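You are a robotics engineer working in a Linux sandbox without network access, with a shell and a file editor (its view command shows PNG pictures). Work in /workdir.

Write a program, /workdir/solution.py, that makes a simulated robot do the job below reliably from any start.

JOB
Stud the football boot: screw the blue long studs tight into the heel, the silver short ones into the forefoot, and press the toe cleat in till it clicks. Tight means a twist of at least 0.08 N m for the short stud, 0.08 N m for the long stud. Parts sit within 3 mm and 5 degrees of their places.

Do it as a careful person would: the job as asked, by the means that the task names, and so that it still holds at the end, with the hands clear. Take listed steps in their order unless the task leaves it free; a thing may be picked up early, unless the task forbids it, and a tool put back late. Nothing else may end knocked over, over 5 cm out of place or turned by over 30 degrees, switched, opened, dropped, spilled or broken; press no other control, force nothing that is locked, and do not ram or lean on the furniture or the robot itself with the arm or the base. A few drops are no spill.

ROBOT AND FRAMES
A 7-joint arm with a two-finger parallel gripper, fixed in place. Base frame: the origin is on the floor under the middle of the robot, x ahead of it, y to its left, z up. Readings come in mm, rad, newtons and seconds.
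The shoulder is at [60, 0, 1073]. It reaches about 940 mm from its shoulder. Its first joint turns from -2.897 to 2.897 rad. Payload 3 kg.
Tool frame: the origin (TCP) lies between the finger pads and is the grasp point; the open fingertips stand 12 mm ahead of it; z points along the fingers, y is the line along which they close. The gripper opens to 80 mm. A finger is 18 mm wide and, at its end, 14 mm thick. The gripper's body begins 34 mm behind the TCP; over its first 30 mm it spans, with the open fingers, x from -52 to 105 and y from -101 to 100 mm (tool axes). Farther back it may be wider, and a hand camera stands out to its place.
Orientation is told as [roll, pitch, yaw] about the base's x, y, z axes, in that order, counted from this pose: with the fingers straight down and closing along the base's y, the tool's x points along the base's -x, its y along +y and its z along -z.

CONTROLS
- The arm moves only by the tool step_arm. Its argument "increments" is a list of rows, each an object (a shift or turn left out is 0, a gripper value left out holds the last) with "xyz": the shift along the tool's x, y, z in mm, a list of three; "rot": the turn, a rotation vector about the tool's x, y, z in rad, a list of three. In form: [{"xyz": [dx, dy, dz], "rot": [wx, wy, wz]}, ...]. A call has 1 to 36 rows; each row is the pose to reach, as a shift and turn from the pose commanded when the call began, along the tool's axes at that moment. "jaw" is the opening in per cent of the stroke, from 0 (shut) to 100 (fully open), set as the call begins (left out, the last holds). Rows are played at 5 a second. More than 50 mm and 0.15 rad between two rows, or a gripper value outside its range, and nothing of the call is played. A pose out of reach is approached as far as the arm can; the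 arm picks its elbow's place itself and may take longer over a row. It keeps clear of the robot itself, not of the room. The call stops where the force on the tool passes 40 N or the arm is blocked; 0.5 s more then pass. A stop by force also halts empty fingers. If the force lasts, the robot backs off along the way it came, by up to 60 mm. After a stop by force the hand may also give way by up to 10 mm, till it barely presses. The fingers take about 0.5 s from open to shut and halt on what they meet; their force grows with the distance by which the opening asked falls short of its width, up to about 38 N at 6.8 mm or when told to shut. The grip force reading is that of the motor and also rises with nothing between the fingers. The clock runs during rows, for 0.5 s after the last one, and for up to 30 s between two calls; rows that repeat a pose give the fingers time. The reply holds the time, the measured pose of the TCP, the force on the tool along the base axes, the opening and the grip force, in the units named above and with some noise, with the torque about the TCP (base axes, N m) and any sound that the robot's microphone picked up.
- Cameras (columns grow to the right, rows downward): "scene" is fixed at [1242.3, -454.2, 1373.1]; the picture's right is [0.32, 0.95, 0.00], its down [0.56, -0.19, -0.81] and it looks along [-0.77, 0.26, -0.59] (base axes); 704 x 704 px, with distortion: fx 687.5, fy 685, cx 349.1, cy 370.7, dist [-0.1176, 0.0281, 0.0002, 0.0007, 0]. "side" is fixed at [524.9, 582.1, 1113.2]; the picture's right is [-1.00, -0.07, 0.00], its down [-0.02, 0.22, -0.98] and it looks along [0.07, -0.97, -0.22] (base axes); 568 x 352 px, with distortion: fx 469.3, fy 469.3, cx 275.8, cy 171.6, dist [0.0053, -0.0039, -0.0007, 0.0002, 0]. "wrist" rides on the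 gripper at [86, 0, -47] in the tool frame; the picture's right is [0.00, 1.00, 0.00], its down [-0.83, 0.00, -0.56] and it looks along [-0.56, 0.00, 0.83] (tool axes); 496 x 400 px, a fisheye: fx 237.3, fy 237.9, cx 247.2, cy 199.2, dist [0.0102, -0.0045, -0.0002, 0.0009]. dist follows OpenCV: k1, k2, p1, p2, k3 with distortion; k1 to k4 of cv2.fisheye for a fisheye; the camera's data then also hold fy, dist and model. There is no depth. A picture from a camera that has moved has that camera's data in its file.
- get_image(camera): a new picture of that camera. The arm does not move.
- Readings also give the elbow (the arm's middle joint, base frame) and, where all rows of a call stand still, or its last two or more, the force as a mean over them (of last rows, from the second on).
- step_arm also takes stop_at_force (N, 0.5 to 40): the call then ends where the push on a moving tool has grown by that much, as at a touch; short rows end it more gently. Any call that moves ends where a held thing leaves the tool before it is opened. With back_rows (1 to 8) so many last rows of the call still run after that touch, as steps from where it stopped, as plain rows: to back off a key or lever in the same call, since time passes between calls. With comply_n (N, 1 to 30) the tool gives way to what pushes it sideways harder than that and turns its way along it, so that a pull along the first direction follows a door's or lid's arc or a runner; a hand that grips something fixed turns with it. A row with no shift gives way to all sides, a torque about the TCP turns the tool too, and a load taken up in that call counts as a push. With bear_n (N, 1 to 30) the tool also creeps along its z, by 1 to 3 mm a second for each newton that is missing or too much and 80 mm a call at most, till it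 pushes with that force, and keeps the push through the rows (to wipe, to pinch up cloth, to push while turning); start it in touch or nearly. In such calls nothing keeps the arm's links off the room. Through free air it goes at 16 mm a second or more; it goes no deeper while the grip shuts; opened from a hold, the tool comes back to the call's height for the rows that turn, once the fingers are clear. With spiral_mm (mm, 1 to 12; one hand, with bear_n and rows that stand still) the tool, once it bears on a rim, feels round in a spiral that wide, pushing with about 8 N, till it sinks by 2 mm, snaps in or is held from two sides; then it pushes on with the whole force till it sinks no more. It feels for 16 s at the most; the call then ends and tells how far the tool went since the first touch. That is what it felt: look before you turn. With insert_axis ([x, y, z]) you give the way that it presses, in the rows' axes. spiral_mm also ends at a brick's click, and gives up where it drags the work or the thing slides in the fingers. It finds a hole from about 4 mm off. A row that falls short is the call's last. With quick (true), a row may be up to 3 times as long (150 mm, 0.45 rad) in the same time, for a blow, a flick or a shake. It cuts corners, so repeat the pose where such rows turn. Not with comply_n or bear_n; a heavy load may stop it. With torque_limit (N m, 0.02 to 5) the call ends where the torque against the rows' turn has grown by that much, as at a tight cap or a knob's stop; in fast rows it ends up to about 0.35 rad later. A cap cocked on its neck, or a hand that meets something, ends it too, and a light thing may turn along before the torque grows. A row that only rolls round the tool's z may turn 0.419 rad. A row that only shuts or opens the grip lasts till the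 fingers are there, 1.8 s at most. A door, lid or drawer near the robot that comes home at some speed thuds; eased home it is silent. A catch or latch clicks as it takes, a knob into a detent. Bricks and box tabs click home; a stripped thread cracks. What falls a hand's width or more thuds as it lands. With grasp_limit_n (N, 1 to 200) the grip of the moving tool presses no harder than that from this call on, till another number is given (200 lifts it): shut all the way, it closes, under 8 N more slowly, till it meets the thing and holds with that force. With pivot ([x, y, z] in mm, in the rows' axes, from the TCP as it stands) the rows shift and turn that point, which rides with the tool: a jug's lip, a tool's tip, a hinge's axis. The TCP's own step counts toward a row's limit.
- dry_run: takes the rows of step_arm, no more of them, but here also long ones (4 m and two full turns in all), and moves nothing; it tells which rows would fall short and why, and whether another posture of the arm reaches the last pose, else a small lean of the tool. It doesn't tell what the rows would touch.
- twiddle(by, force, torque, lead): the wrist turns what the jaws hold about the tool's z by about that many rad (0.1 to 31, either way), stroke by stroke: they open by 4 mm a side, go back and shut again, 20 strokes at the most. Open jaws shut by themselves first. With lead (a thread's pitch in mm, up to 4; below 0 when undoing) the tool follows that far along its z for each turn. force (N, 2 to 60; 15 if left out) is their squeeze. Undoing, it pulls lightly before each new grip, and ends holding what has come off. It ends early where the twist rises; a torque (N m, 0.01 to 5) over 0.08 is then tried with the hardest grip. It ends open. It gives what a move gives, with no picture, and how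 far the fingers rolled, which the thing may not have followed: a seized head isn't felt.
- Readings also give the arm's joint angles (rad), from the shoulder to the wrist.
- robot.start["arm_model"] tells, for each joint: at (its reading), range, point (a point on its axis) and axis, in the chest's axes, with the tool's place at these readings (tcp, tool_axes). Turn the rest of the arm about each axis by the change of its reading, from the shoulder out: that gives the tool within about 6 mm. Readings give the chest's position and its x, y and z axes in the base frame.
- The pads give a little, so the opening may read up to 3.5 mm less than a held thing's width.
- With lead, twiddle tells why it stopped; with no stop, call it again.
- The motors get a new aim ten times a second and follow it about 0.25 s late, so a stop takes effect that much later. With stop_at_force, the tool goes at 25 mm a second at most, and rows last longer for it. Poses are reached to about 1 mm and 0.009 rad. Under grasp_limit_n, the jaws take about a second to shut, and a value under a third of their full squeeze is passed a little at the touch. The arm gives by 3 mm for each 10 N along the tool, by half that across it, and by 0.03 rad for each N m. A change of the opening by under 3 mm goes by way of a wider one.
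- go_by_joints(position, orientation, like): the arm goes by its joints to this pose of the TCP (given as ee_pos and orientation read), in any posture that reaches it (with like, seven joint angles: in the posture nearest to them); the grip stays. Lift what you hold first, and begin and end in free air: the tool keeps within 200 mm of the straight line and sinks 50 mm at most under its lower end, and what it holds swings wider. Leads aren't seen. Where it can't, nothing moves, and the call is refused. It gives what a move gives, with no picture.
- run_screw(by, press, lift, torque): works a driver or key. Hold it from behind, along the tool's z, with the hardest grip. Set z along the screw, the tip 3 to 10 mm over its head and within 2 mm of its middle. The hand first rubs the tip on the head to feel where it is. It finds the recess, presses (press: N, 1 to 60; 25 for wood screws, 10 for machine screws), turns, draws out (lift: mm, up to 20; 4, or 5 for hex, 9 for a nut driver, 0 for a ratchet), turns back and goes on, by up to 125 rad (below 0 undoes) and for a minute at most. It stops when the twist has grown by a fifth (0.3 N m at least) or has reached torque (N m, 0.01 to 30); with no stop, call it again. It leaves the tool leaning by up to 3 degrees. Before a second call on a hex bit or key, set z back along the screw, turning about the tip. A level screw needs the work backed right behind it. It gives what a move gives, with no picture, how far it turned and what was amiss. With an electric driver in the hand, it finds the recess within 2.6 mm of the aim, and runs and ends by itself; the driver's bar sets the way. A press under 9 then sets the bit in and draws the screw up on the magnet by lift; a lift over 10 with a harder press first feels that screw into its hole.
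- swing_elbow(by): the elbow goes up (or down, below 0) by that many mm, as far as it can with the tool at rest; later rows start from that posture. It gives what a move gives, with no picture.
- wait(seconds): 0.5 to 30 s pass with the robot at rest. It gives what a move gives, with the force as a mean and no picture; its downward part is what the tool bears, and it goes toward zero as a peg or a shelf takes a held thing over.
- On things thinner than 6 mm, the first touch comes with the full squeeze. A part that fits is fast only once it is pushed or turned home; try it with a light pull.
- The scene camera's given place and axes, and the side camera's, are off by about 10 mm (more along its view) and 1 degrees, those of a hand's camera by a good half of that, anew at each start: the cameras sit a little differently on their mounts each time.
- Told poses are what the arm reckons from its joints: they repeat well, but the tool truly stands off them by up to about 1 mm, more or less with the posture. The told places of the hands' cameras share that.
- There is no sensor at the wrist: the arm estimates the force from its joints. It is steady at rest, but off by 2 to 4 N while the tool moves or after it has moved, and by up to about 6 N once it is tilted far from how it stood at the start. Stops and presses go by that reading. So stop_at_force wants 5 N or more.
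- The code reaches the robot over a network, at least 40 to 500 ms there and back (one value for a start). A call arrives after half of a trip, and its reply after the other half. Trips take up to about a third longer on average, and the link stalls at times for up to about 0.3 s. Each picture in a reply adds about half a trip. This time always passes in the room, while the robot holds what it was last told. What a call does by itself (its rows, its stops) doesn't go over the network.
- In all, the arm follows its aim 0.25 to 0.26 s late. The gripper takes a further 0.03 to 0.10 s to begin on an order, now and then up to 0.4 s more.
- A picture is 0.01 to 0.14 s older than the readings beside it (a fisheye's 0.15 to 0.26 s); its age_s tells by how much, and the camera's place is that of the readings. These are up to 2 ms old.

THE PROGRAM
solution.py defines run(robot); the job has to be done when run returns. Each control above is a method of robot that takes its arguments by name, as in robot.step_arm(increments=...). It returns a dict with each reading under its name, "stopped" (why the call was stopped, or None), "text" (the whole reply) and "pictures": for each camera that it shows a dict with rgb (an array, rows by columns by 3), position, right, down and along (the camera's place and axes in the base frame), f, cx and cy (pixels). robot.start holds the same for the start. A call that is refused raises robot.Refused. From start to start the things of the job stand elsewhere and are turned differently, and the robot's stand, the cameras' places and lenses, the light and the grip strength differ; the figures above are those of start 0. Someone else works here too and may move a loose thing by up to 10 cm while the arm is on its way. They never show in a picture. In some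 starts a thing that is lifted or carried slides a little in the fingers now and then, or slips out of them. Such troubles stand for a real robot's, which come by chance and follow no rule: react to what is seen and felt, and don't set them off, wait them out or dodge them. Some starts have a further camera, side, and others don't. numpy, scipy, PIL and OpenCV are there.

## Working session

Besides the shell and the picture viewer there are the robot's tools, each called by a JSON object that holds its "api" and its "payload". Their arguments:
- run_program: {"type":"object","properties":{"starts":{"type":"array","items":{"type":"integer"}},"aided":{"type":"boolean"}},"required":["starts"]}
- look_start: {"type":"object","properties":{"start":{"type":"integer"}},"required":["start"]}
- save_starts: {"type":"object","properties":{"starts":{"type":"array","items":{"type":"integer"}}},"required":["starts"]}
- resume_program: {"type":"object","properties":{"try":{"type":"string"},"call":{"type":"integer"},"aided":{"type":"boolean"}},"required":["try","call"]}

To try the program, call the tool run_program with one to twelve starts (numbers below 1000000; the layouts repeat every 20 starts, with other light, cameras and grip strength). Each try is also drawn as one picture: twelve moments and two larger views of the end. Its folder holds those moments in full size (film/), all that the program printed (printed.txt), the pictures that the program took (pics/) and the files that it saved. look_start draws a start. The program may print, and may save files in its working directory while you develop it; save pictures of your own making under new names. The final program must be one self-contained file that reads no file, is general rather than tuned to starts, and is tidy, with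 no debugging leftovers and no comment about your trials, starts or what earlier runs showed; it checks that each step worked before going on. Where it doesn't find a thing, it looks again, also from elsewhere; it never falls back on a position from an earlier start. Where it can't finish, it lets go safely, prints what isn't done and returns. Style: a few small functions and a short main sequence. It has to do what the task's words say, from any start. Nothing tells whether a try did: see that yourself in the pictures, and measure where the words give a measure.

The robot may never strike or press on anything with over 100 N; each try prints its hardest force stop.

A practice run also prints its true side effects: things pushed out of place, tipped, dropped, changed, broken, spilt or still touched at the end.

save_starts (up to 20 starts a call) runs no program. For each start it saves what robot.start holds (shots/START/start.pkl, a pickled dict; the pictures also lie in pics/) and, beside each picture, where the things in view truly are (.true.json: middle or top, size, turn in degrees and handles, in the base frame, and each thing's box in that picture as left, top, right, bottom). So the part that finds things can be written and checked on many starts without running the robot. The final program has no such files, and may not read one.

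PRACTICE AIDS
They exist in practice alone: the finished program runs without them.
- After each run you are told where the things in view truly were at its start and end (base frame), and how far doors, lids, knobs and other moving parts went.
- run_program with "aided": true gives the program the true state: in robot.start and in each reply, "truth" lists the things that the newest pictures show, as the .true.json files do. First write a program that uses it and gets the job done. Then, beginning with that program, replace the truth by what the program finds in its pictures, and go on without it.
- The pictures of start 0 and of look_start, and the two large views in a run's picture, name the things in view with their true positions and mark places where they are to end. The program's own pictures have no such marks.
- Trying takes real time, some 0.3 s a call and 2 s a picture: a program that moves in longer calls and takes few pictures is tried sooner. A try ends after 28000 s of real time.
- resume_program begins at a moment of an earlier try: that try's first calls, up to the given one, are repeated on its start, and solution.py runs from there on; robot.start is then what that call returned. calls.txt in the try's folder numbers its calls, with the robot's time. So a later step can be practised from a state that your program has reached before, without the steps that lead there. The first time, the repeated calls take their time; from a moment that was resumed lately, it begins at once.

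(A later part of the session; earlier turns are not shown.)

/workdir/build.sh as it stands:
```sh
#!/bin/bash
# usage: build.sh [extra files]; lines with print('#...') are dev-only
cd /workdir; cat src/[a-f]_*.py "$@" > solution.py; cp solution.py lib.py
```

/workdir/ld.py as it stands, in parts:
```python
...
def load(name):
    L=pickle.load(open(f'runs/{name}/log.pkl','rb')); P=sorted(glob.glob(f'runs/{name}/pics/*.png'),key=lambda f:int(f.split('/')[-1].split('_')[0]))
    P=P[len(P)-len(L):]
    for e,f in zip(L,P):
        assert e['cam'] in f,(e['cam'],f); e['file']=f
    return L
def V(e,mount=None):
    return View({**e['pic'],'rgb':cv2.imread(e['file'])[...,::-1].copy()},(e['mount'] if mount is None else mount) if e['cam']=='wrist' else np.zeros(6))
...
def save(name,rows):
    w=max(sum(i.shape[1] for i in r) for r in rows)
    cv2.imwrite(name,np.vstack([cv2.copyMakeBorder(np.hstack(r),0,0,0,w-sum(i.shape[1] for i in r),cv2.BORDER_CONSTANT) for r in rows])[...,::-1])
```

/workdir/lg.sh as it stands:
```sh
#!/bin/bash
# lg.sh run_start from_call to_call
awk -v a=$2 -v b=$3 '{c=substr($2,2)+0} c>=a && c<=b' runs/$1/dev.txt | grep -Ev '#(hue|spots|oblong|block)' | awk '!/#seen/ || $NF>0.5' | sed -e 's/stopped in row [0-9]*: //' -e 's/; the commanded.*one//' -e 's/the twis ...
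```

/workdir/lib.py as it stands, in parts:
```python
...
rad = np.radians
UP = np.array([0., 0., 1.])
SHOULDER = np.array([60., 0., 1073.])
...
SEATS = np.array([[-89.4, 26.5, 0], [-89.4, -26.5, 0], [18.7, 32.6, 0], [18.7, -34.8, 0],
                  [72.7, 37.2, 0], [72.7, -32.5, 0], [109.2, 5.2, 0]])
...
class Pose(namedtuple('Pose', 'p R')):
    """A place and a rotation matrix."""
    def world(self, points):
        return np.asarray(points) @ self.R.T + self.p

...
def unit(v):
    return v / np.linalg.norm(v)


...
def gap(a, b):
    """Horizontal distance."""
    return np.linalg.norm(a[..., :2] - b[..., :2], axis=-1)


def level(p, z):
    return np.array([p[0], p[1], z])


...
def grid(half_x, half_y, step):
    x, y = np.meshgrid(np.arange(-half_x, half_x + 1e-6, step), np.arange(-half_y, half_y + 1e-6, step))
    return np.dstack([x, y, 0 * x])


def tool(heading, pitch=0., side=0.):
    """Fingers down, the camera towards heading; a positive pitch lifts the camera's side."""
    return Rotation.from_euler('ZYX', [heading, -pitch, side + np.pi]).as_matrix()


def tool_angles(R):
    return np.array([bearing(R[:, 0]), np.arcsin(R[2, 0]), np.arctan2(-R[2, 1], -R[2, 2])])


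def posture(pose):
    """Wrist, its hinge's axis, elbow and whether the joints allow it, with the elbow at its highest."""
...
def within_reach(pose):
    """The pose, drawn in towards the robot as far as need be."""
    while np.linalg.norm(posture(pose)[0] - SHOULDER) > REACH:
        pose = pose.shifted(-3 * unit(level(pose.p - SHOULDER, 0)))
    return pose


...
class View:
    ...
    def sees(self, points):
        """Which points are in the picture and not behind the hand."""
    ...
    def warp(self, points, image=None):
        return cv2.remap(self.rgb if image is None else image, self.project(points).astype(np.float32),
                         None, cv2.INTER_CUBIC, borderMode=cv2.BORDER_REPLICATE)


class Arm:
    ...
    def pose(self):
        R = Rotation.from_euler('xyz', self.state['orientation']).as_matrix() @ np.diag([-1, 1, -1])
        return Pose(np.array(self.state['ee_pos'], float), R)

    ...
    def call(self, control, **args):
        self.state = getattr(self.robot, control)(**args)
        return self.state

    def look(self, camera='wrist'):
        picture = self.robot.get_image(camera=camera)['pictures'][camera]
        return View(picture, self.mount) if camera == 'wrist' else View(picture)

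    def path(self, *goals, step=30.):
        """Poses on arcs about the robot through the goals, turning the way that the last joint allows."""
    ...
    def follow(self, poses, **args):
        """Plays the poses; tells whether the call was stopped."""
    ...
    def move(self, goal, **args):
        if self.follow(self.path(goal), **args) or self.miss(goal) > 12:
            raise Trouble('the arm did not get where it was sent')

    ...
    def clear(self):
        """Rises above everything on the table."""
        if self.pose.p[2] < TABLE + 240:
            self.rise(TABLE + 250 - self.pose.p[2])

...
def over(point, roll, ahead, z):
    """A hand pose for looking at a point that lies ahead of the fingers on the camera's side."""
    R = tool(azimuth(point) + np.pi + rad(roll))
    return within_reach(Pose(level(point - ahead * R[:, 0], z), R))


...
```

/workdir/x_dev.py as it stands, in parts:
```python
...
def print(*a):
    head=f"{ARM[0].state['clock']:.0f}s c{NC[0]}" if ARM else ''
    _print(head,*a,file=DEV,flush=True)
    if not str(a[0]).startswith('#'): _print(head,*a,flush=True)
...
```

View /workdir/v/a.png

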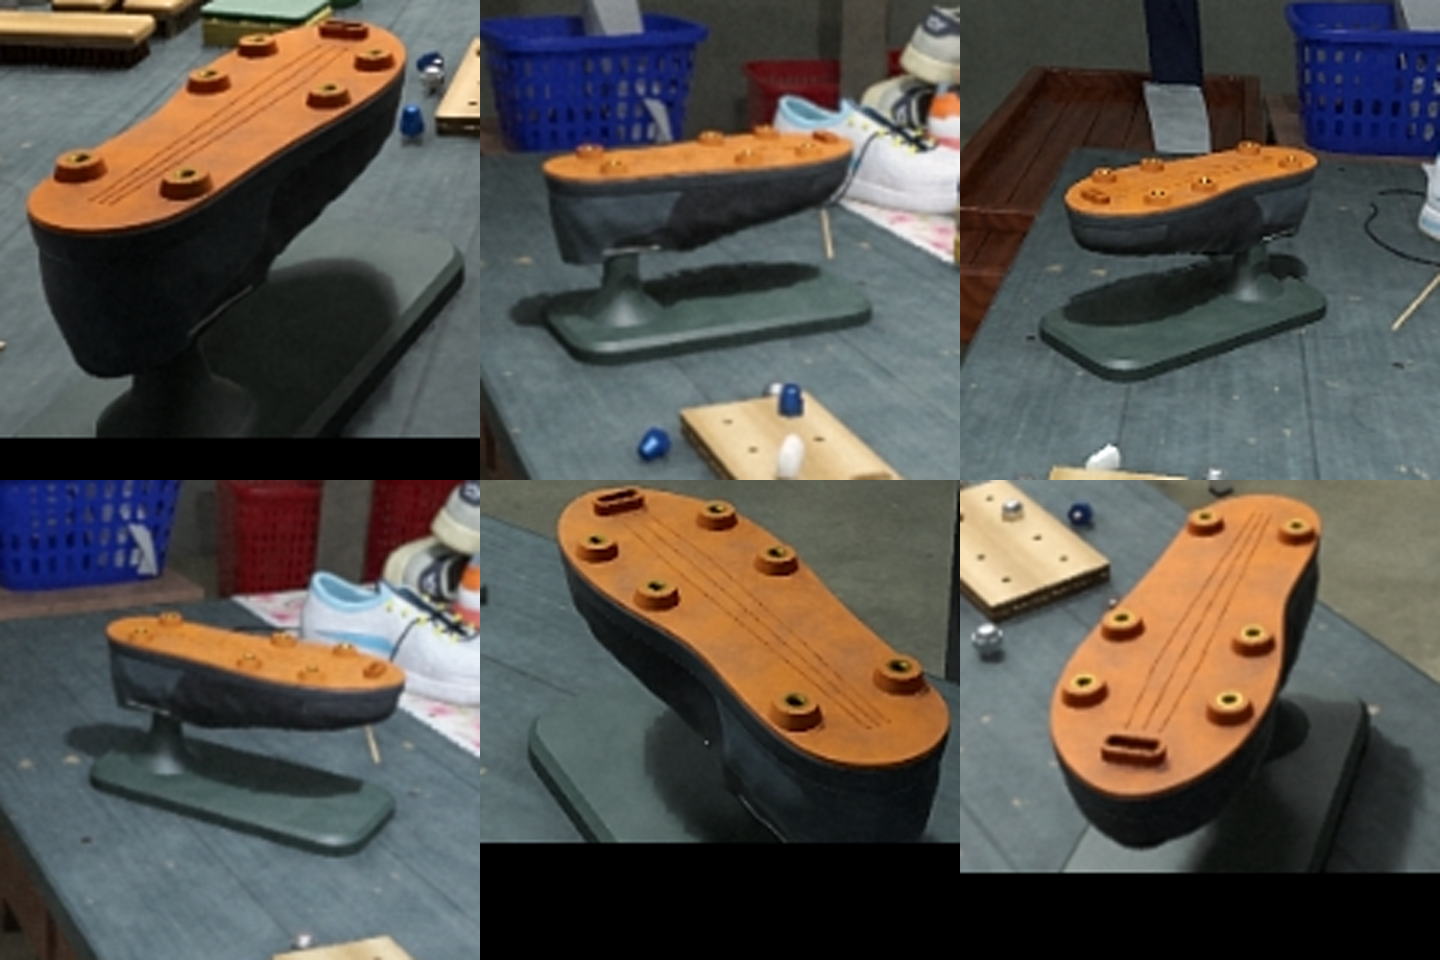

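```bash
cd /workdir
python3 - <<'E'
import pickle
L=pickle.load(open('runs/028_start80/log.pkl','rb'))
from lib import *
for e in L[-5:]: print(e['call'],e['who'],e['pose'][0].round(),np.degrees(tool_angles(e['pose'][1])).round())
E
cat > x_exp.py <<'E'

def show(arm,tag,goal):
    s=arm.state
    print(tag,(arm.pose.p-goal.p).round(1),np.round(Rotation.from_matrix(goal.R.T@arm.pose.R).as_rotvec(),3),np.round(s['joint angles'],2),np.round(s['elbow']),posture(arm.pose)[2].round(),np.round(s['contact_force']),s['stopped'],[k for k in s if 'reach' in k])
def run(robot):
    arm=Arm(robot); arm.clear()
    arm.move(Pose(SHOULDER + 550 * unit(level(arm.pose.p - SHOULDER, 0)), arm.pose.R)); arm.call('swing_elbow', by=200)
    print([np.round(j['range'],2).tolist() for j in robot.start['arm_model']['joints']] if 'joints' in robot.start['arm_model'] else robot.start['arm_model'])
    goal=Pose(np.array([632.8,-548.7,790.]),tool(rad(31),rad(52)))
    arm.move(over(goal.p,160,25,860)); show(arm,'over',goal)
    arm.follow(arm.path(within_reach(Pose(goal.p+50*UP,tool(rad(31)))),goal)); show(arm,'there',goal)
    for i in range(4):
        arm.follow(arm.path(goal)); show(arm,'settle',goal)
    arm.call('swing_elbow', by=200); show(arm,'swing',goal)
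    arm.follow(arm.path(goal)); show(arm,'settle',goal)
    arm.look('scene')
E
./build.sh x_exp.py
```

```text
222 look_round/look_at_seat [775. -97. 930.] [95. -0. -0.]
224 look_round/inspect [ 620. -563.  793.] [56. -0.  0.]
226 look_round/inspect [ 649. -533.  789.] [177.  -0.  -0.]
228 look_round/inspect [ 628. -524.  791.] [-63.   0.  -0.]
243 search_patch/find_oblong [ 632. -549.  970.] [31. 52.  0.]
```

{"api": "run_program", "payload": {"starts": [80], "aided": true}}

```text
start 80: the program ran to its end; ended at 27 s after 13 calls; force stops 0; side effects: none; picture: runs/029_start80/film.png
truly, at the start (base frame, mm): football boot middle [746.0, -48.0, 792.0], turned -103.0 degrees; short stud middle [734.0, -434.0, 729.0], turned 177.0 degrees; short stud middle [611.0, -408.0, 729.0], turned 46.0 degrees; short stud middle [648.0, -450.0, 740.0], turned -90.0 degrees; short stud middle [637.0, -546.0, 729.0], turned 73.0 degrees; long stud middle [731.0, -341.0, 732.0], turned -158.0 degrees; long stud middle [744.0, -472.0, 728.0], turned -110.0 degrees; toe cleat middle [649.0, -356.0, 746.0], turned 14.0 degrees
truly, at the end (base frame, mm): football boot middle [746.0, -48.0, 792.0], turned -103.0 degrees; short stud middle [734.0, -434.0, 729.0], turned 177.0 degrees; short stud middle [611.0, -408.0, 729.0], turned 46.0 degrees; short stud middle [648.0, -450.0, 740.0], turned -90.0 degrees; short stud middle [637.0, -546.0, 729.0], turned 73.0 degrees; long stud middle [731.0, -341.0, 732.0], turned -158.0 degrees; long stud middle [744.0, -472.0, 728.0], turned -110.0 degrees; toe cleat middle [649.0, -356.0, 746.0], turned 14.0 degrees; stud block middle [670.0, -430.0, 731.0], turned -90.0 degrees; shoe cleaner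 spray trigger middle [860.0, -631.0, 900.0], turned to -0.0 degrees (shut 0.0, open 20.0); shoe cleaner spray middle [870.0, -660.0, 832.0], turned -70.0 degrees; sponge middle [900.0, -550.0, 736.0]; pale buffing brush middle [995.0, -610.0, 737.0], turned -95.0 degrees; brown dusting brush middle [1055.0, -485.0, 737.0], turned -2.0 degrees; black polishing brush middle [1070.0, -615.0, 737.0], turned -86.0 degrees
truly, parts that move: shoe cleaner spray trigger turns from 0 (shut) to 20 (open) degrees: -0 at the start, -0 to -0 on the way, -0 at the end
{'at': [0.30805, -0.60999, -0.0075, 2.66599, -0.00593, 1.08699, 0.30316], 'range': [[-2.86234, 2.86234], [-1.72788, 1.72788], [-2.86234, 2.86234], [0.10472, 3.03687], [-2.86234, 2.86234], [-0.57596, 3.12414], [-3.64774, 2.07694]], 'point': [[60.0, 0.0, 0.0], [60.0, 0.0, 0.0], [-112.5, -54.9, 259.0], [-47.9, -35.0, 306.3], [313.0, 77.9, 200.2], [313.0, 77.9, 200.2], [396.9, 104.2, 93.1]], 'axis': [[0.0, 0.0, 1.0], [-0.3032, 0.9529, 0.0], [-0.5459, -0.1737, 0.8196], [-0.2974, 0.9547, 0.0043], [0.844, 0.265, -0.4663], [-0.3, 0.9539, -0.0009], [-0.0009, -0.0012, -1.0]], 'slides': [False, False, False, False, False, False, False], 'tcp': [396.8, 104.1, -6.9], 'tool_axes': [[-1.0, -0.0016, 0.0009], [-0.0016, 1.0, -0.0012], [-0.0009, -0.0012, -1.0]]}
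over [-11.4  22.4  71.2] [-0.747 -0.692  1.526] [-0.75  0.97 -0.    1.12 -0.    1.06 -2.78] [ 284. -210. 1184.] [ 284. -210. 1185.] [-1.  1.  1.] None []
there [-0.2 -0.8  0.3] [ 0.001 -0.004 -0.003] [-0.84  1.26 -0.18  0.91  1.2   1.21  1.1 ] [ 266. -253. 1093.] [ 255. -262. 1096.] [1. 1. 1.] None []
settle [0.  0.4 0.4] [ 0.001 -0.004 -0.003] [-0.84  1.25 -0.18  0.92  1.2   1.21  1.1 ] [ 266. -252. 1095.] [ 255. -261. 1098.] [0. 0. 0.] None []
settle [-0.1  0.3  0.4] [-0.002  0.001  0.008] [-0.84  1.25 -0.18  0.92  1.21  1.21  1.1 ] [ 266. -252. 1095.] [ 255. -261. 1099.] [-0.  0.  1.] None []
settle [ 0.1 -0.3 -0.5] [ 0.003  0.005 -0.001] [-0.85  1.26 -0.18  0.9   1.2   1.22  1.1 ] [ 265. -253. 1091.] [ 255. -262. 1095.] [ 1. -1.  0.] None []
settle [ 0.1 -0.1 -0.4] [-0.003 -0.001 -0.006] [-0.84  1.26 -0.18  0.92  1.2   1.21  1.09] [ 266. -253. 1093.] [ 255. -261. 1098.] [-0. -0.  0.] None []
swing [ 0.1 -0.1 -0.5] [-0.001 -0.001 -0.006] [-0.84  1.26 -0.18  0.92  1.2   1.21  1.09] [ 266. -253. 1093.] [ 255. -261. 1097.] [-0. -0.  0.] None ['out of reach, approached as far as the arm can']
settle [-0.2 -0.1  0.1] [-0.007  0.    -0.001] [-0.84  1.25 -0.18  0.93  1.21  1.2   1.09] [ 266. -252. 1097.] [ 255. -261. 1100.] [ 0. -1. -0.] None []
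```

```bash
cd /workdir && bash lg.sh 028_start85 0 260 170 | head -70
```

```text
c22 #adjust [0.461, 0.027, 6.151, -0.013, 0.013, -0.007, 280.219, 629.633, 864.965, 0.014, -0.001, 0.008, 1.001] 43 0.46
c26 #adjust [0.416, 0.979, 4.73, -0.014, 0.013, -0.007, 280.221, 629.633, 866.662, 0.0, 0.0, 0.0, 1.001] 43 0.46
c38 #survey s0.60@307,359 s0.60@482,321 s0.58@336,333 l0.43@363,465 l0.43@401,247 s0.35@409,441 s0.29@433,387 s0.29@434,349 s0.29@439,377 s0.29@282,242 s0.25@441,358 s0.2
c44 #seen long stud 0 [362.2 464.4 729.5] 135 0.82
c44 #seen short stud 122 [408.2 441.8 729. ] 66 0.61
c44 #grip 1.45 margin 3.5 angles [-90. -26. -0.] in hand [ 3. -0. 10.] open 27.9 release -26
c54 #width 15.5 expected 17.9 force 34.9
c60 #set down True [ 0. -0.1 -0.2] 15.5
c69 #seen long stud 0 [255.2 358.2 729.5] 386 1.02
c69 #grip 0.31 margin 3.5 angles [-31. 0. -0.] in hand [-0. -0. 10.] open 26.6 release None
c78 #width 15.4 expected 16.6 force 34.8
c85 #seat 0 [-0.3 -1.8 0. ] 1.01 lean 0.0
c87 #contact [ 0.3 0.6 -0. ]
c88 #spiral [-0.5 -0.3 0.2] None
c88 Trying again: the stud did not find its socket.
c88 # [317.3, 715.4, 887.1] 15.1 None
c111 #seated [(-26, 0.4), (-15, 0.42), (-8, 0.44), (48, 0.52), (85, 0.57)] [ 4. -0.6 3.8]
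c120 #survey s65.75@408,442 s0.60@307,359 s0.60@482,321 s0.58@336,333 l0.43@401,247 s0.29@433,387 s0.29@434,349 s0.29@439,377 s0.29@282,242 s0.25@441,358 s0.22@264,261 s0
c127 #seen long stud 0 [399.9 247.4 729.5] 335 0.95
c127 #grip 0.31 margin 3.5 angles [-0. 0. -0.] in hand [ 0. -0. 10.] open 26.5 release None
c136 #width 15.4 expected 16.5 force 34.3
c144 #seat 0 [9. 2. 0.] 0.43 lean 0.0
c147 Trying again: the hand met something on its way down.
c147 # [319.9, 714.8, 904.0] 15.4 the force on the tool changed by as much as was asked; the commanded pose now lies on the row's line, as far along as the tool got
c155 #set down True [ 0.4 0.2 -1.2] 15.4
c181 #seated [(-37, 0.38), (-21, 0.41), (-23, 0.42), (14, 0.47), (81, 0.57)] [ 4.3 -0.6 3.8]
c194 #survey s0.27@198,760 s0.27@272,833 s0.24@210,940 s0.23@424,843 s0.23@206,610 s0.22@248,821 s0.22@220,841 s0.21@462,885 s0.21@472,867 s0.21@204,800 s0.21@182,642 s0.
c201 #seen long stud 0 [405. 239. 729.5] 373 1.0
c201 #grip 0.31 margin 3.5 angles [-100. 0. -0.] in hand [ 0. -0. 10.] open 26.6 release None
c211 #width 15.5 expected 16.6 force 34.9
c219 #seat 0 [-4.3 6.7 0. ] 0.53 lean 0.0
c222 Trying again: the hand met something on its way down.
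c222 # [314.6, 721.3, 903.7] 15.4 the force on the tool changed by as much as was asked; the commanded pose now lies on the row's line, as far along as the tool got
c228 #set down True [-0.3 -0.6 -1.6] 15.4
c253 #seated [(-37, 0.38), (-15, 0.42), (-14, 0.43), (31, 0.5), (60, 0.54)] [ 6.4 -1.3 3.8]
```

```bash
cd /workdir && grep -h -E '#(contact|spiral|seat )' runs/028_*/dev.txt | grep -v 'seat 6' | sed -e 's/stopped in row 3: it sank.*/SANK/' | cut -d' ' -f1,3- | paste - - - | sed -e 's/  */ /g' | cut -c1-170 | head -80
```

```text
168s #seat 0 [ 1. -0.3 -0. ] 0.85 lean 0.0	172s #contact [ 0. -0.2 -0.7]	177s #spiral [ 0.1 -0.2 -0.7] SANK
550s #seat 1 [ 0.3 0.3 -0. ] 0.8 lean 0.0	554s #contact [-0.3 -0.4 0.5]	559s #spiral [-0.2 -0.3 0.5] SANK
1001s #seat 2 [-1. -0.5 0. ] 0.79 lean 0.0	1004s #contact [0.8 0.1 0. ]	1021s #spiral [0.9 0. 0.1] None
1300s #seat 3 [ 0.6 -0. -0. ] 0.76 lean nan	1304s #contact [-0. 0.1 0.7]	1310s #spiral [-0. 0.2 0.8] SANK
1595s #seat 4 [-0.1 -0.5 0. ] 0.9 lean 0.0	1599s #contact [-0.1 0.5 -0.1]	1603s #spiral [-0. 0.5 -0.1] SANK
1946s #seat 5 [ 0.7 0.3 -0. ] 0.66 lean 0.0	1950s #contact [ 0. -0. 0.1]	1955s #spiral [0.2 0.2 0. ] SANK
2194s #contact [ 0.6 0.5 -0.8]	119s #seat 0 [-0.6 -0.5 -0. ] 0.75 lean 0.0	123s #contact [ 0. 0.4 -0.2]
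128s #spiral [0.1 0.4 0. ] SANK	478s #seat 1 [-0.7 0.5 0. ] 0.9 lean 0.0	482s #contact [0.2 0.8 0.7]
490s #spiral [0.3 0.8 0.7] SANK	767s #seat 2 [ 1.4 -0.4 -0. ] 0.75 lean 0.0	771s #contact [-0.8 0.4 -0.8]
775s #spiral [-0.8 0.4 -0.7] SANK	117s #seat 0 [-0.7 0.2 -0. ] 0.78 lean 0.0	121s #contact [-0. -0.1 0.7]
127s #spiral [-0.1 -0.2 0.7] SANK	571s #seat 1 [-0.5 -0.1 -0. ] 0.74 lean 0.0	575s #contact [-0.2 -0.2 0.1]
585s #spiral [ 1.4 -0.4 1.3] SANK	902s #seat 2 [0.1 0.1 0. ] 0.82 lean 0.0	906s #contact [ 1.6 -0.3 0.3]
911s #spiral [ 1.7 -0.3 0.4] SANK	1177s #seat 3 [ 0.3 0.2 -0. ] 0.67 lean 0.0	1181s #contact [ 0.8 -0.5 1. ]
1186s #spiral [ 1. -0.5 1.1] SANK	1597s #seat 4 [ 0.6 -0.2 0. ] 0.61 lean 0.0	1600s #contact [ 0. -0.2 -1.4]
1606s #spiral [-0.7 -0.2 -0.7] SANK	176s #seat 0 [-0.3 -1.8 0. ] 1.01 lean 0.0	180s #contact [ 0.3 0.6 -0. ]
197s #spiral [-0.5 -0.3 0.2] None	303s #seat 0 [9. 2. 0.] 0.43 lean 0.0	439s #seat 0 [-4.3 6.7 0. ] 0.53 lean 0.0
569s #seat 0 [-5.2 6.7 0. ] 0.46 lean 0.0	756s #seat 0 [-5.1 -7.9 -0. ] 0.5 lean 0.0	1002s #seat 0 [-3.3 7.2 0. ] 0.5 lean 0.0
1200s #seat 0 [-3.3 5.6 0. ] 0.5 lean 0.0	184s #seat 0 [ 0.5 0. -0. ] 0.76 lean 0.0	189s #contact [0.2 0.6 0.6]
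206s #spiral [0.4 0.6 0.4] None	672s #seat 1 [-0.1 0.3 0. ] 0.64 lean 0.0	678s #contact [-0.3 0.2 -0.9]
685s #spiral [-0.3 0.2 -0.7] SANK	988s #seat 2 [ 0. -0.2 -0. ] 0.75 lean 0.0	993s #contact [1.3 0.6 0.3]
999s #spiral [1.3 0.6 0.4] SANK	1454s #seat 3 [-0.1 0.2 0. ] 0.79 lean 0.0	1459s #contact [-0.6 0.1 0.8]
1466s #spiral [-0.6 0.2 0.9] SANK	1912s #seat 4 [ 0.1 -0.2 -0. ] 0.82 lean 0.0	1917s #contact [0.2 0.6 0.1]
1921s #spiral [0.2 0.6 0.1] SANK	2582s #seat 5 [-0.5 0. 0. ] 0.71 lean 0.0	2587s #contact [0.3 0.6 0.2]
2589s #spiral [0.3 0.6 0.1] SANK	2894s #contact [ 0.5 -0.4 5.4]	3218s #contact [-0. 0. 6.]
157s #seat 0 [ 1. 0.1 -0. ] 0.58 lean 0.0	160s #contact [ 0.8 -0.4 -0.7]	166s #spiral [ 0.9 -0.4 -0.6] SANK
605s #seat 1 [ 1.2 0.4 -0. ] 0.5 lean 0.0	609s #contact [-0. 0.1 -0.7]	614s #spiral [-1.9 -1.1 0.5] SANK
910s #seat 2 [-0.5 -0. 0. ] 0.49 lean 0.0	913s #contact [-0.2 -1. -0.4]	918s #spiral [ 0.5 -0.9 -0.3] SANK
1236s #seat 3 [ 0. -0.2 -0. ] 0.56 lean 0.0	1239s #contact [-0.7 -0.8 -1.3]	1243s #spiral [-1.3 -0.9 -0.9] SANK
1700s #seat 4 [-0.7 -0.2 0. ] 0.56 lean 0.0	1704s #contact [ 0.4 -0.5 -0.2]	1709s #spiral [ 0.5 -0.5 -0.1] SANK
118s #seat 0 [-1.1 -0.1 -0. ] 0.67 lean 0.0	122s #contact [ 0.2 -0.6 2.4]	128s #spiral [ 0.2 -0.6 2.5] SANK
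532s #seat 1 [0.3 0.6 0. ] 0.69 lean 0.0	536s #contact [-0.5 -0.6 0.7]	554s #spiral [-0.3 -0.8 0.9] None
806s #seat 1 [0.4 0.3 0. ] 0.74 lean nan	810s #contact [-0.6 -0.5 0.9]	816s #spiral [-0.6 -0.5 1.1] SANK
1064s #seat 2 [ 0. -0.6 -0. ] 0.76 lean 0.0	1068s #contact [ 1.1 -1. 1.5]	1075s #spiral [ 1.1 -1. 1.7] SANK
1321s #seat 3 [0.5 0.3 0. ] 0.67 lean 0.0	1325s #contact [-0.3 -0.9 1.5]	1338s #spiral [-0.5 -0.9 1.9] SANK
1593s #seat 4 [-0.1 -0.8 -0. ] 0.76 lean 0.0	1598s #contact [-0.3 -0.6 1.7]	1603s #spiral [-0.2 -0.6 1.8] SANK
1986s #seat 5 [0.5 0.1 0. ] 0.7 lean 0.0	1991s #contact [-0.3 -0.5 0.5]	1995s #spiral [-0.2 -0.5 0.6] SANK
2301s #contact [-0.1 -0. 0.5]	2844s #contact [ 1. -1.1 5.8]	136s #seat 0 [ 0.2 1.3 -0. ] 0.78 lean 4.0
141s #contact [ 0.4 -0.3 1. ]	146s #spiral [ 0.4 -0.4 1.1] SANK	416s #seat 1 [ 0.3 0.1 -0. ] 0.7 lean 6.0
421s #contact [ 0. -0.3 -0.8]	426s #spiral [-0.4 -0.5 0.3] SANK	926s #seat 2 [-0.7 -1.2 0. ] 0.87 lean 0.0
931s #contact [ 1.5 -0.3 0.2]	937s #spiral [ 1.6 -0.3 0.2] SANK	1376s #seat 3 [ 0.5 -0.1 0. ] 0.82 lean 0.0
1381s #contact [-0.9 -0.1 0.9]	1386s #spiral [-0.8 0. 0.9] SANK	1952s #seat 4 [-0.3 -0.2 -0. ] 0.82 lean 0.0
1956s #contact [ 0.2 -0.2 1.6]	1962s #spiral [ 0.2 -0.2 1.7] SANK	2220s #seat 5 [ 0.2 -0.3 0. ] 0.78 lean 0.0
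2225s #contact [ 0. 0.3 -0. ]	2235s #spiral [-0. 0.4 -0. ] SANK	2577s #contact [-0.9 1. 6.2]
351s #seat 0 [ 0.3 -0.6 -0. ] 0.7 lean 0.0	355s #contact [-0.4 1. 0.2]	364s #spiral [-0.6 1.1 0.5] SANK
878s #seat 1 [-0.4 -0.1 0. ] 0.6 lean 0.0	882s #contact [0.1 0.7 0.2]	887s #spiral [0.3 0.7 0.3] SANK
1159s #seat 2 [-0.4 1. 0. ] 0.64 lean 0.0	1163s #contact [ 0.1 -0.3 -0.9]	1169s #spiral [2.7 1.1 0.2] SANK
1536s #seat 3 [-0.1 -0.2 -0. ] 0.65 lean 0.0	1540s #contact [ 1.3 0.9 -0.7]	1545s #spiral [ 1.4 0.8 -0.7] SANK
1846s #seat 4 [-0.5 1.2 0. ] 0.67 lean 0.0	1850s #contact [ 0.9 0.7 -0.6]	1856s #spiral [ 0.9 0.6 -0.4] SANK
2121s #seat 5 [-0.4 -0.7 -0. ] 0.67 lean nan	2125s #contact [-0.1 0.9 -0.4]	2131s #spiral [ 0. 0.8 -0.5] SANK
2517s #contact [-0.2 -0.4 3.8]	134s #seat 0 [-0.1 0.5 0. ] 0.45 lean 0.0	139s #contact [0.3 0.7 1. ]
144s #spiral [0.4 0.7 1. ] SANK	592s #seat 1 [-0.5 -0.4 -0. ] 0.57 lean 0.0	597s #contact [ 1.5 1.1 -0.3]
602s #spiral [ 1.5 1.1 -0.3] SANK	862s #seat 2 [ 1. -0.1 0. ] 0.43 lean 0.0	866s #contact [-0.9 0.7 0.2]
871s #spiral [-0.7 0.7 0.3] SANK	1230s #seat 3 [-0.2 -0.4 -0. ] 0.59 lean 0.0	1235s #contact [-0.2 0.7 -0.8]
1240s #spiral [-0.3 0.8 -0.6] SANK	1519s #seat 4 [ 0.5 -0.4 -0. ] 0.52 lean 0.0	1523s #contact [-0.4 1.2 0.8]
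1529s #spiral [-0.4 1.2 1. ] SANK	1906s #seat 5 [-0. -0.1 -0. ] 0.56 lean 0.0	1911s #contact [-0.9 1. 0.3]
1916s #spiral [-0.9 1. 0.5] SANK	2318s #contact [ 0.2 -0.2 0.5]	459s #seat 0 [-0.5 0.3 -0. ] 1.04 lean 0.0
463s #contact [0.6 0.9 0.7]	468s #spiral [0.9 0.9 0.7] SANK	785s #seat 1 [ 0.8 -0.3 0. ] 1.08 lean 0.0
790s #contact [-0.4 0.5 1.1]	797s #spiral [-0.3 0.5 1. ] SANK	1556s #seat 2 [0.6 0.2 0. ] 1.07 lean 0.0
1560s #contact [0.4 0.7 2.2]	1565s #spiral [0.8 0.6 2.3] SANK	2068s #seat 3 [ 0.2 -0.4 0. ] 1.09 lean 0.0
2072s #contact [-0.5 1. 1.7]	2079s #spiral [-0.4 1. 1.9] SANK	2403s #seat 4 [0.4 0.6 0. ] 1.02 lean nan
2407s #contact [0.2 0.8 1.2]	2412s #spiral [0.2 0.9 1.2] SANK	2944s #seat 5 [-1.1 -0.6 -0. ] 0.91 lean 0.0
2948s #contact [-0.3 1.2 1.6]	2957s #spiral [-0.1 1.1 1.8] SANK	3383s #contact [-1.8 0.1 3.7]
228s #seat 0 [-1. 0.4 0. ] 1.0 lean 0.0	232s #contact [-0.5 -0.8 0.9]	237s #spiral [-0.4 -0.8 1. ] SANK
529s #seat 1 [ 0.3 0.5 -0. ] 0.91 lean 0.0	533s #contact [-0.3 -0.8 0.6]	538s #spiral [-0.2 -0.8 0.6] SANK
829s #seat 2 [ 0.5 -0.8 -0. ] 1.07 lean 0.0	833s #contact [ 0.6 -0.9 -0.6]	837s #spiral [ 0.4 -1.4 0.5] SANK
1195s #seat 3 [ 1. -0. -0.] 0.96 lean 0.0	1199s #contact [-0.2 -0.8 0. ]	1203s #spiral [-0.2 -0.8 0.1] SANK
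1447s #seat 4 [-1.2 -1. 0. ] 1.02 lean 0.0	1451s #contact [-0.3 -0.7 0.7]	1456s #spiral [-0.1 -0.7 0.6] SANK
1751s #seat 5 [ 0.5 0.2 -0. ] 1.01 lean 0.0	1755s #contact [ 0.2 -0.6 0.3]	1760s #spiral [ 0.4 -0.6 0.3] SANK
2050s #contact [ 0.9 -0.3 1. ]	2355s #contact [ 0.5 -0.3 4.6]	
```

```bash
cd /workdir && grep -h -i -A3 -B1 'out of reach' runs/*/printed.txt | cut -c1-420 | head -40; grep -h '#seat 6' runs/028_*/dev.txt | cut -d' ' -f3-; grep -h -A4 '#seat 6' runs/028_start{89,95,94,96}/dev.txt | cut -d' ' -f2- | cut -c1-150 | head -50
```

```text
elbow: [-232.0, 93.1, 1185.0]
out of reach, approached as far as the arm can: row 10 (row 10: the arm would meet the robot's body; short by 9.0 mm and 0.035 rad)
joints allow a turn about the tool's z of: [1.745, 0.0]
chest position: [0.0, 0.2, 1073.0]
chest axes: [[1.0, -0.0001, 0.0], [0.0001, 1.0, 0.0], [0.0, 0.0, 1.0]]
--
settle [ 0.1 -0.1 -0.4] [-0.003 -0.001 -0.006] [-0.84  1.26 -0.18  0.92  1.2   1.21  1.09] [ 266. -253. 1093.] [ 255. -261. 1098.] [-0. -0.  0.] None []
swing [ 0.1 -0.1 -0.5] [-0.001 -0.001 -0.006] [-0.84  1.26 -0.18  0.92  1.2   1.21  1.09] [ 266. -253. 1093.] [ 255. -261. 1097.] [-0. -0.  0.] None ['out of reach, approached as far as the arm can']
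settle [-0.2 -0.1  0.1] [-0.007  0.    -0.001] [-0.84  1.25 -0.18  0.93  1.21  1.2   1.09] [ 266. -252. 1097.] [ 255. -261. 1100.] [ 0. -1. -0.] None []
#seat 6 [ 1.5  2.1 -0. ] 0.73 lean 0.0
#seat 6 [1.1 0.9 0. ] 0.96 lean 0.0
#seat 6 [ 0.2 -0.3 -0. ] 0.88 lean 0.0
#seat 6 [0.  0.3 0. ] 0.86 lean 0.0
#seat 6 [ 0.7 -0.6 -0. ] 0.93 lean 0.0
#seat 6 [ 0.5 -0.5 -0. ] 0.83 lean 0.0
#seat 6 [-0.6 -1.1 -0. ] 0.86 lean 0.0
#seat 6 [0.9 1.5 0. ] 1.06 lean 0.0
#seat 6 [0.9 0.8 0. ] 0.86 lean 0.0
#seat 6 [ 1.9  1.4 -0. ] 1.15 lean 0.0
#seat 6 [ 0.9 -1.3  0.1] 0.91 lean 5.0
#seat 6 [ 0.6 -1.6  0. ] 0.82 lean 0.0
#seat 6 [-0.3  0.3 -0. ] 0.82 lean 1.0
c682 #seat 6 [1.1 0.9 0. ] 0.96 lean 0.0
c684 #heard snap
c684 #contact [ 0.5 -0.4  5.4]
c686 #press 8 None [ 0.6 -0.5  5.6] stopped in row 8: it sank and bears again, or is held from two sides; the commanded pose is now the measured one
c687 #press 16 None [ 0.6 -0.5  5.6] None
--
c809 #seat 6 [ 0.2 -0.3 -0. ] 0.88 lean 0.0
c811 #heard snap
c811 #contact [-0.  0.  6.]
c813 #press 8 None [0.1 0.  6. ] stopped in row 8: it sank and bears again, or is held from two sides; the commanded pose is now the measured one
c814 #press 16 None [0.1 0.  6.1] None
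--
c893 #seat 6 [0.  0.3 0. ] 0.86 lean 0.0
c895 #heard snap
c895 Trying again: the toe cleat did not meet the boot.
c895 # [-39.4, 791.9, 878.3] 10.9 None
c911 #oblong [ 35.  710.4 865. ] 0.25
--
c630 #seat 6 [0.9 0.8 0. ] 0.86 lean 0.0
c632 #contact [-0.2 -0.4  3.8]
c634 #heard snap
c634 #press 8 snap [-0.5 -0.9  4.8] stopped in row 6: it sank and bears again, or is held from two sides; the commanded pose is now the measured one
c642 #seated [(201, 0.85), (474, 1.13), (356, 0.96), (177, 0.7), (110, 0.6)] [ 0.4 -0.6  3.8]
--
c450 #seat 6 [0.9 1.5 0. ] 1.06 lean 0.0
c452 #heard snap
c452 #contact [-0.9  1.   6.2]
c454 #press 8 None [-1.   0.9  6.2] stopped in row 8: it sank and bears again, or is held from two sides; the commanded pose is now the measured one
c455 #press 16 None [-1.   0.9  6.2] None
--
c455 #seat 6 [ 1.9  1.4 -0. ] 1.15 lean 0.0
c457 #contact [ 0.2 -0.2  0.5]
c459 #heard snap
c459 #press 8 snap [-3.4 -0.6  6.7] stopped in row 8: it sank and bears again, or is held from two sides; the commanded pose is now the measured one
c467 #seated [(277, 1.0), (484, 1.13), (232, 0.77), (75, 0.55), (133, 0.63)] [-1.  -0.6  3.8]
```

```bash
cd /workdir && cat src/[a-f]_*.py > lib.py && cat > z.py <<'E'
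from ld import *
L=load('028_start101'); e=[e for e in L if e['extra']][0]; boot=Pose(*e['extra']['boot']); mount=e['mount']
cal=[V(x,mount) for x in L if x['who'].startswith('calibrate')][:8]
print(len(cal),boot.p)
pl=grid(150,80,.5)
for z in (-4,-5,-6,-7,-8,-9):
    W=np.ma.array([v.warp(boot.world(pl+[0,0,z])).astype(float)@[1,0,-1] for v in cal],mask=[~v.sees(boot.world(pl+[0,0,z])) for v in cal])
    m=(abs(pl[...,0])<140)&(abs(pl[...,1])<60)&(gap(pl[:,:,None],SEATS).min(2)>16)
    print(z,W.std(0)[m].mean().round(2))
z=-6
W=np.ma.array([v.warp(boot.world(pl+[0,0,z])) for v in cal],mask=[np.dstack([~v.sees(boot.world(pl+[0,0,z]))]*3) for v in cal])
im=np.uint8(np.ma.median(W,0).filled(0)); o=im.astype(float)@[1,0,-1]>50
c=max(cv2.findContours(np.uint8(o),cv2.RETR_EXTERNAL,cv2.CHAIN_APPROX_NONE)[0],key=len)
a=cv2.approxPolyDP(c,5,True)[:,0]; print(pl[a[:,1],a[:,0],:2].tolist())
cv2.polylines(im,[a],True,(0,255,0))
W=np.ma.array([v.warp(boot.world(pl+[0,0,-133])) for v in cal],mask=[np.dstack([~v.sees(boot.world(pl+[0,0,-133]))]*3) for v in cal])
save('v/a.png',[[im,np.uint8(np.ma.median(W,0).filled(0))]])
E
python3 z.py
```

```text
8 [413.62992533 446.11677305 864.29687534]
-4 17.94
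-5 17.36
-6 16.86
-7 16.53
-8 16.49
-9 16.84
[[133.5, 14.5], [129.0, -6.5], [112.0, -27.5], [84.0, -43.5], [52.0, -49.5], [-97.5, -37.0], [-122.0, -25.5], [-133.0, -4.5], [-132.0, 8.5], [-125.0, 23.0], [-106.0, 35.5], [-20.5, 37.0], [46.5, 51.0], [98.5, 45.0], [116.5, 35.5]]
```

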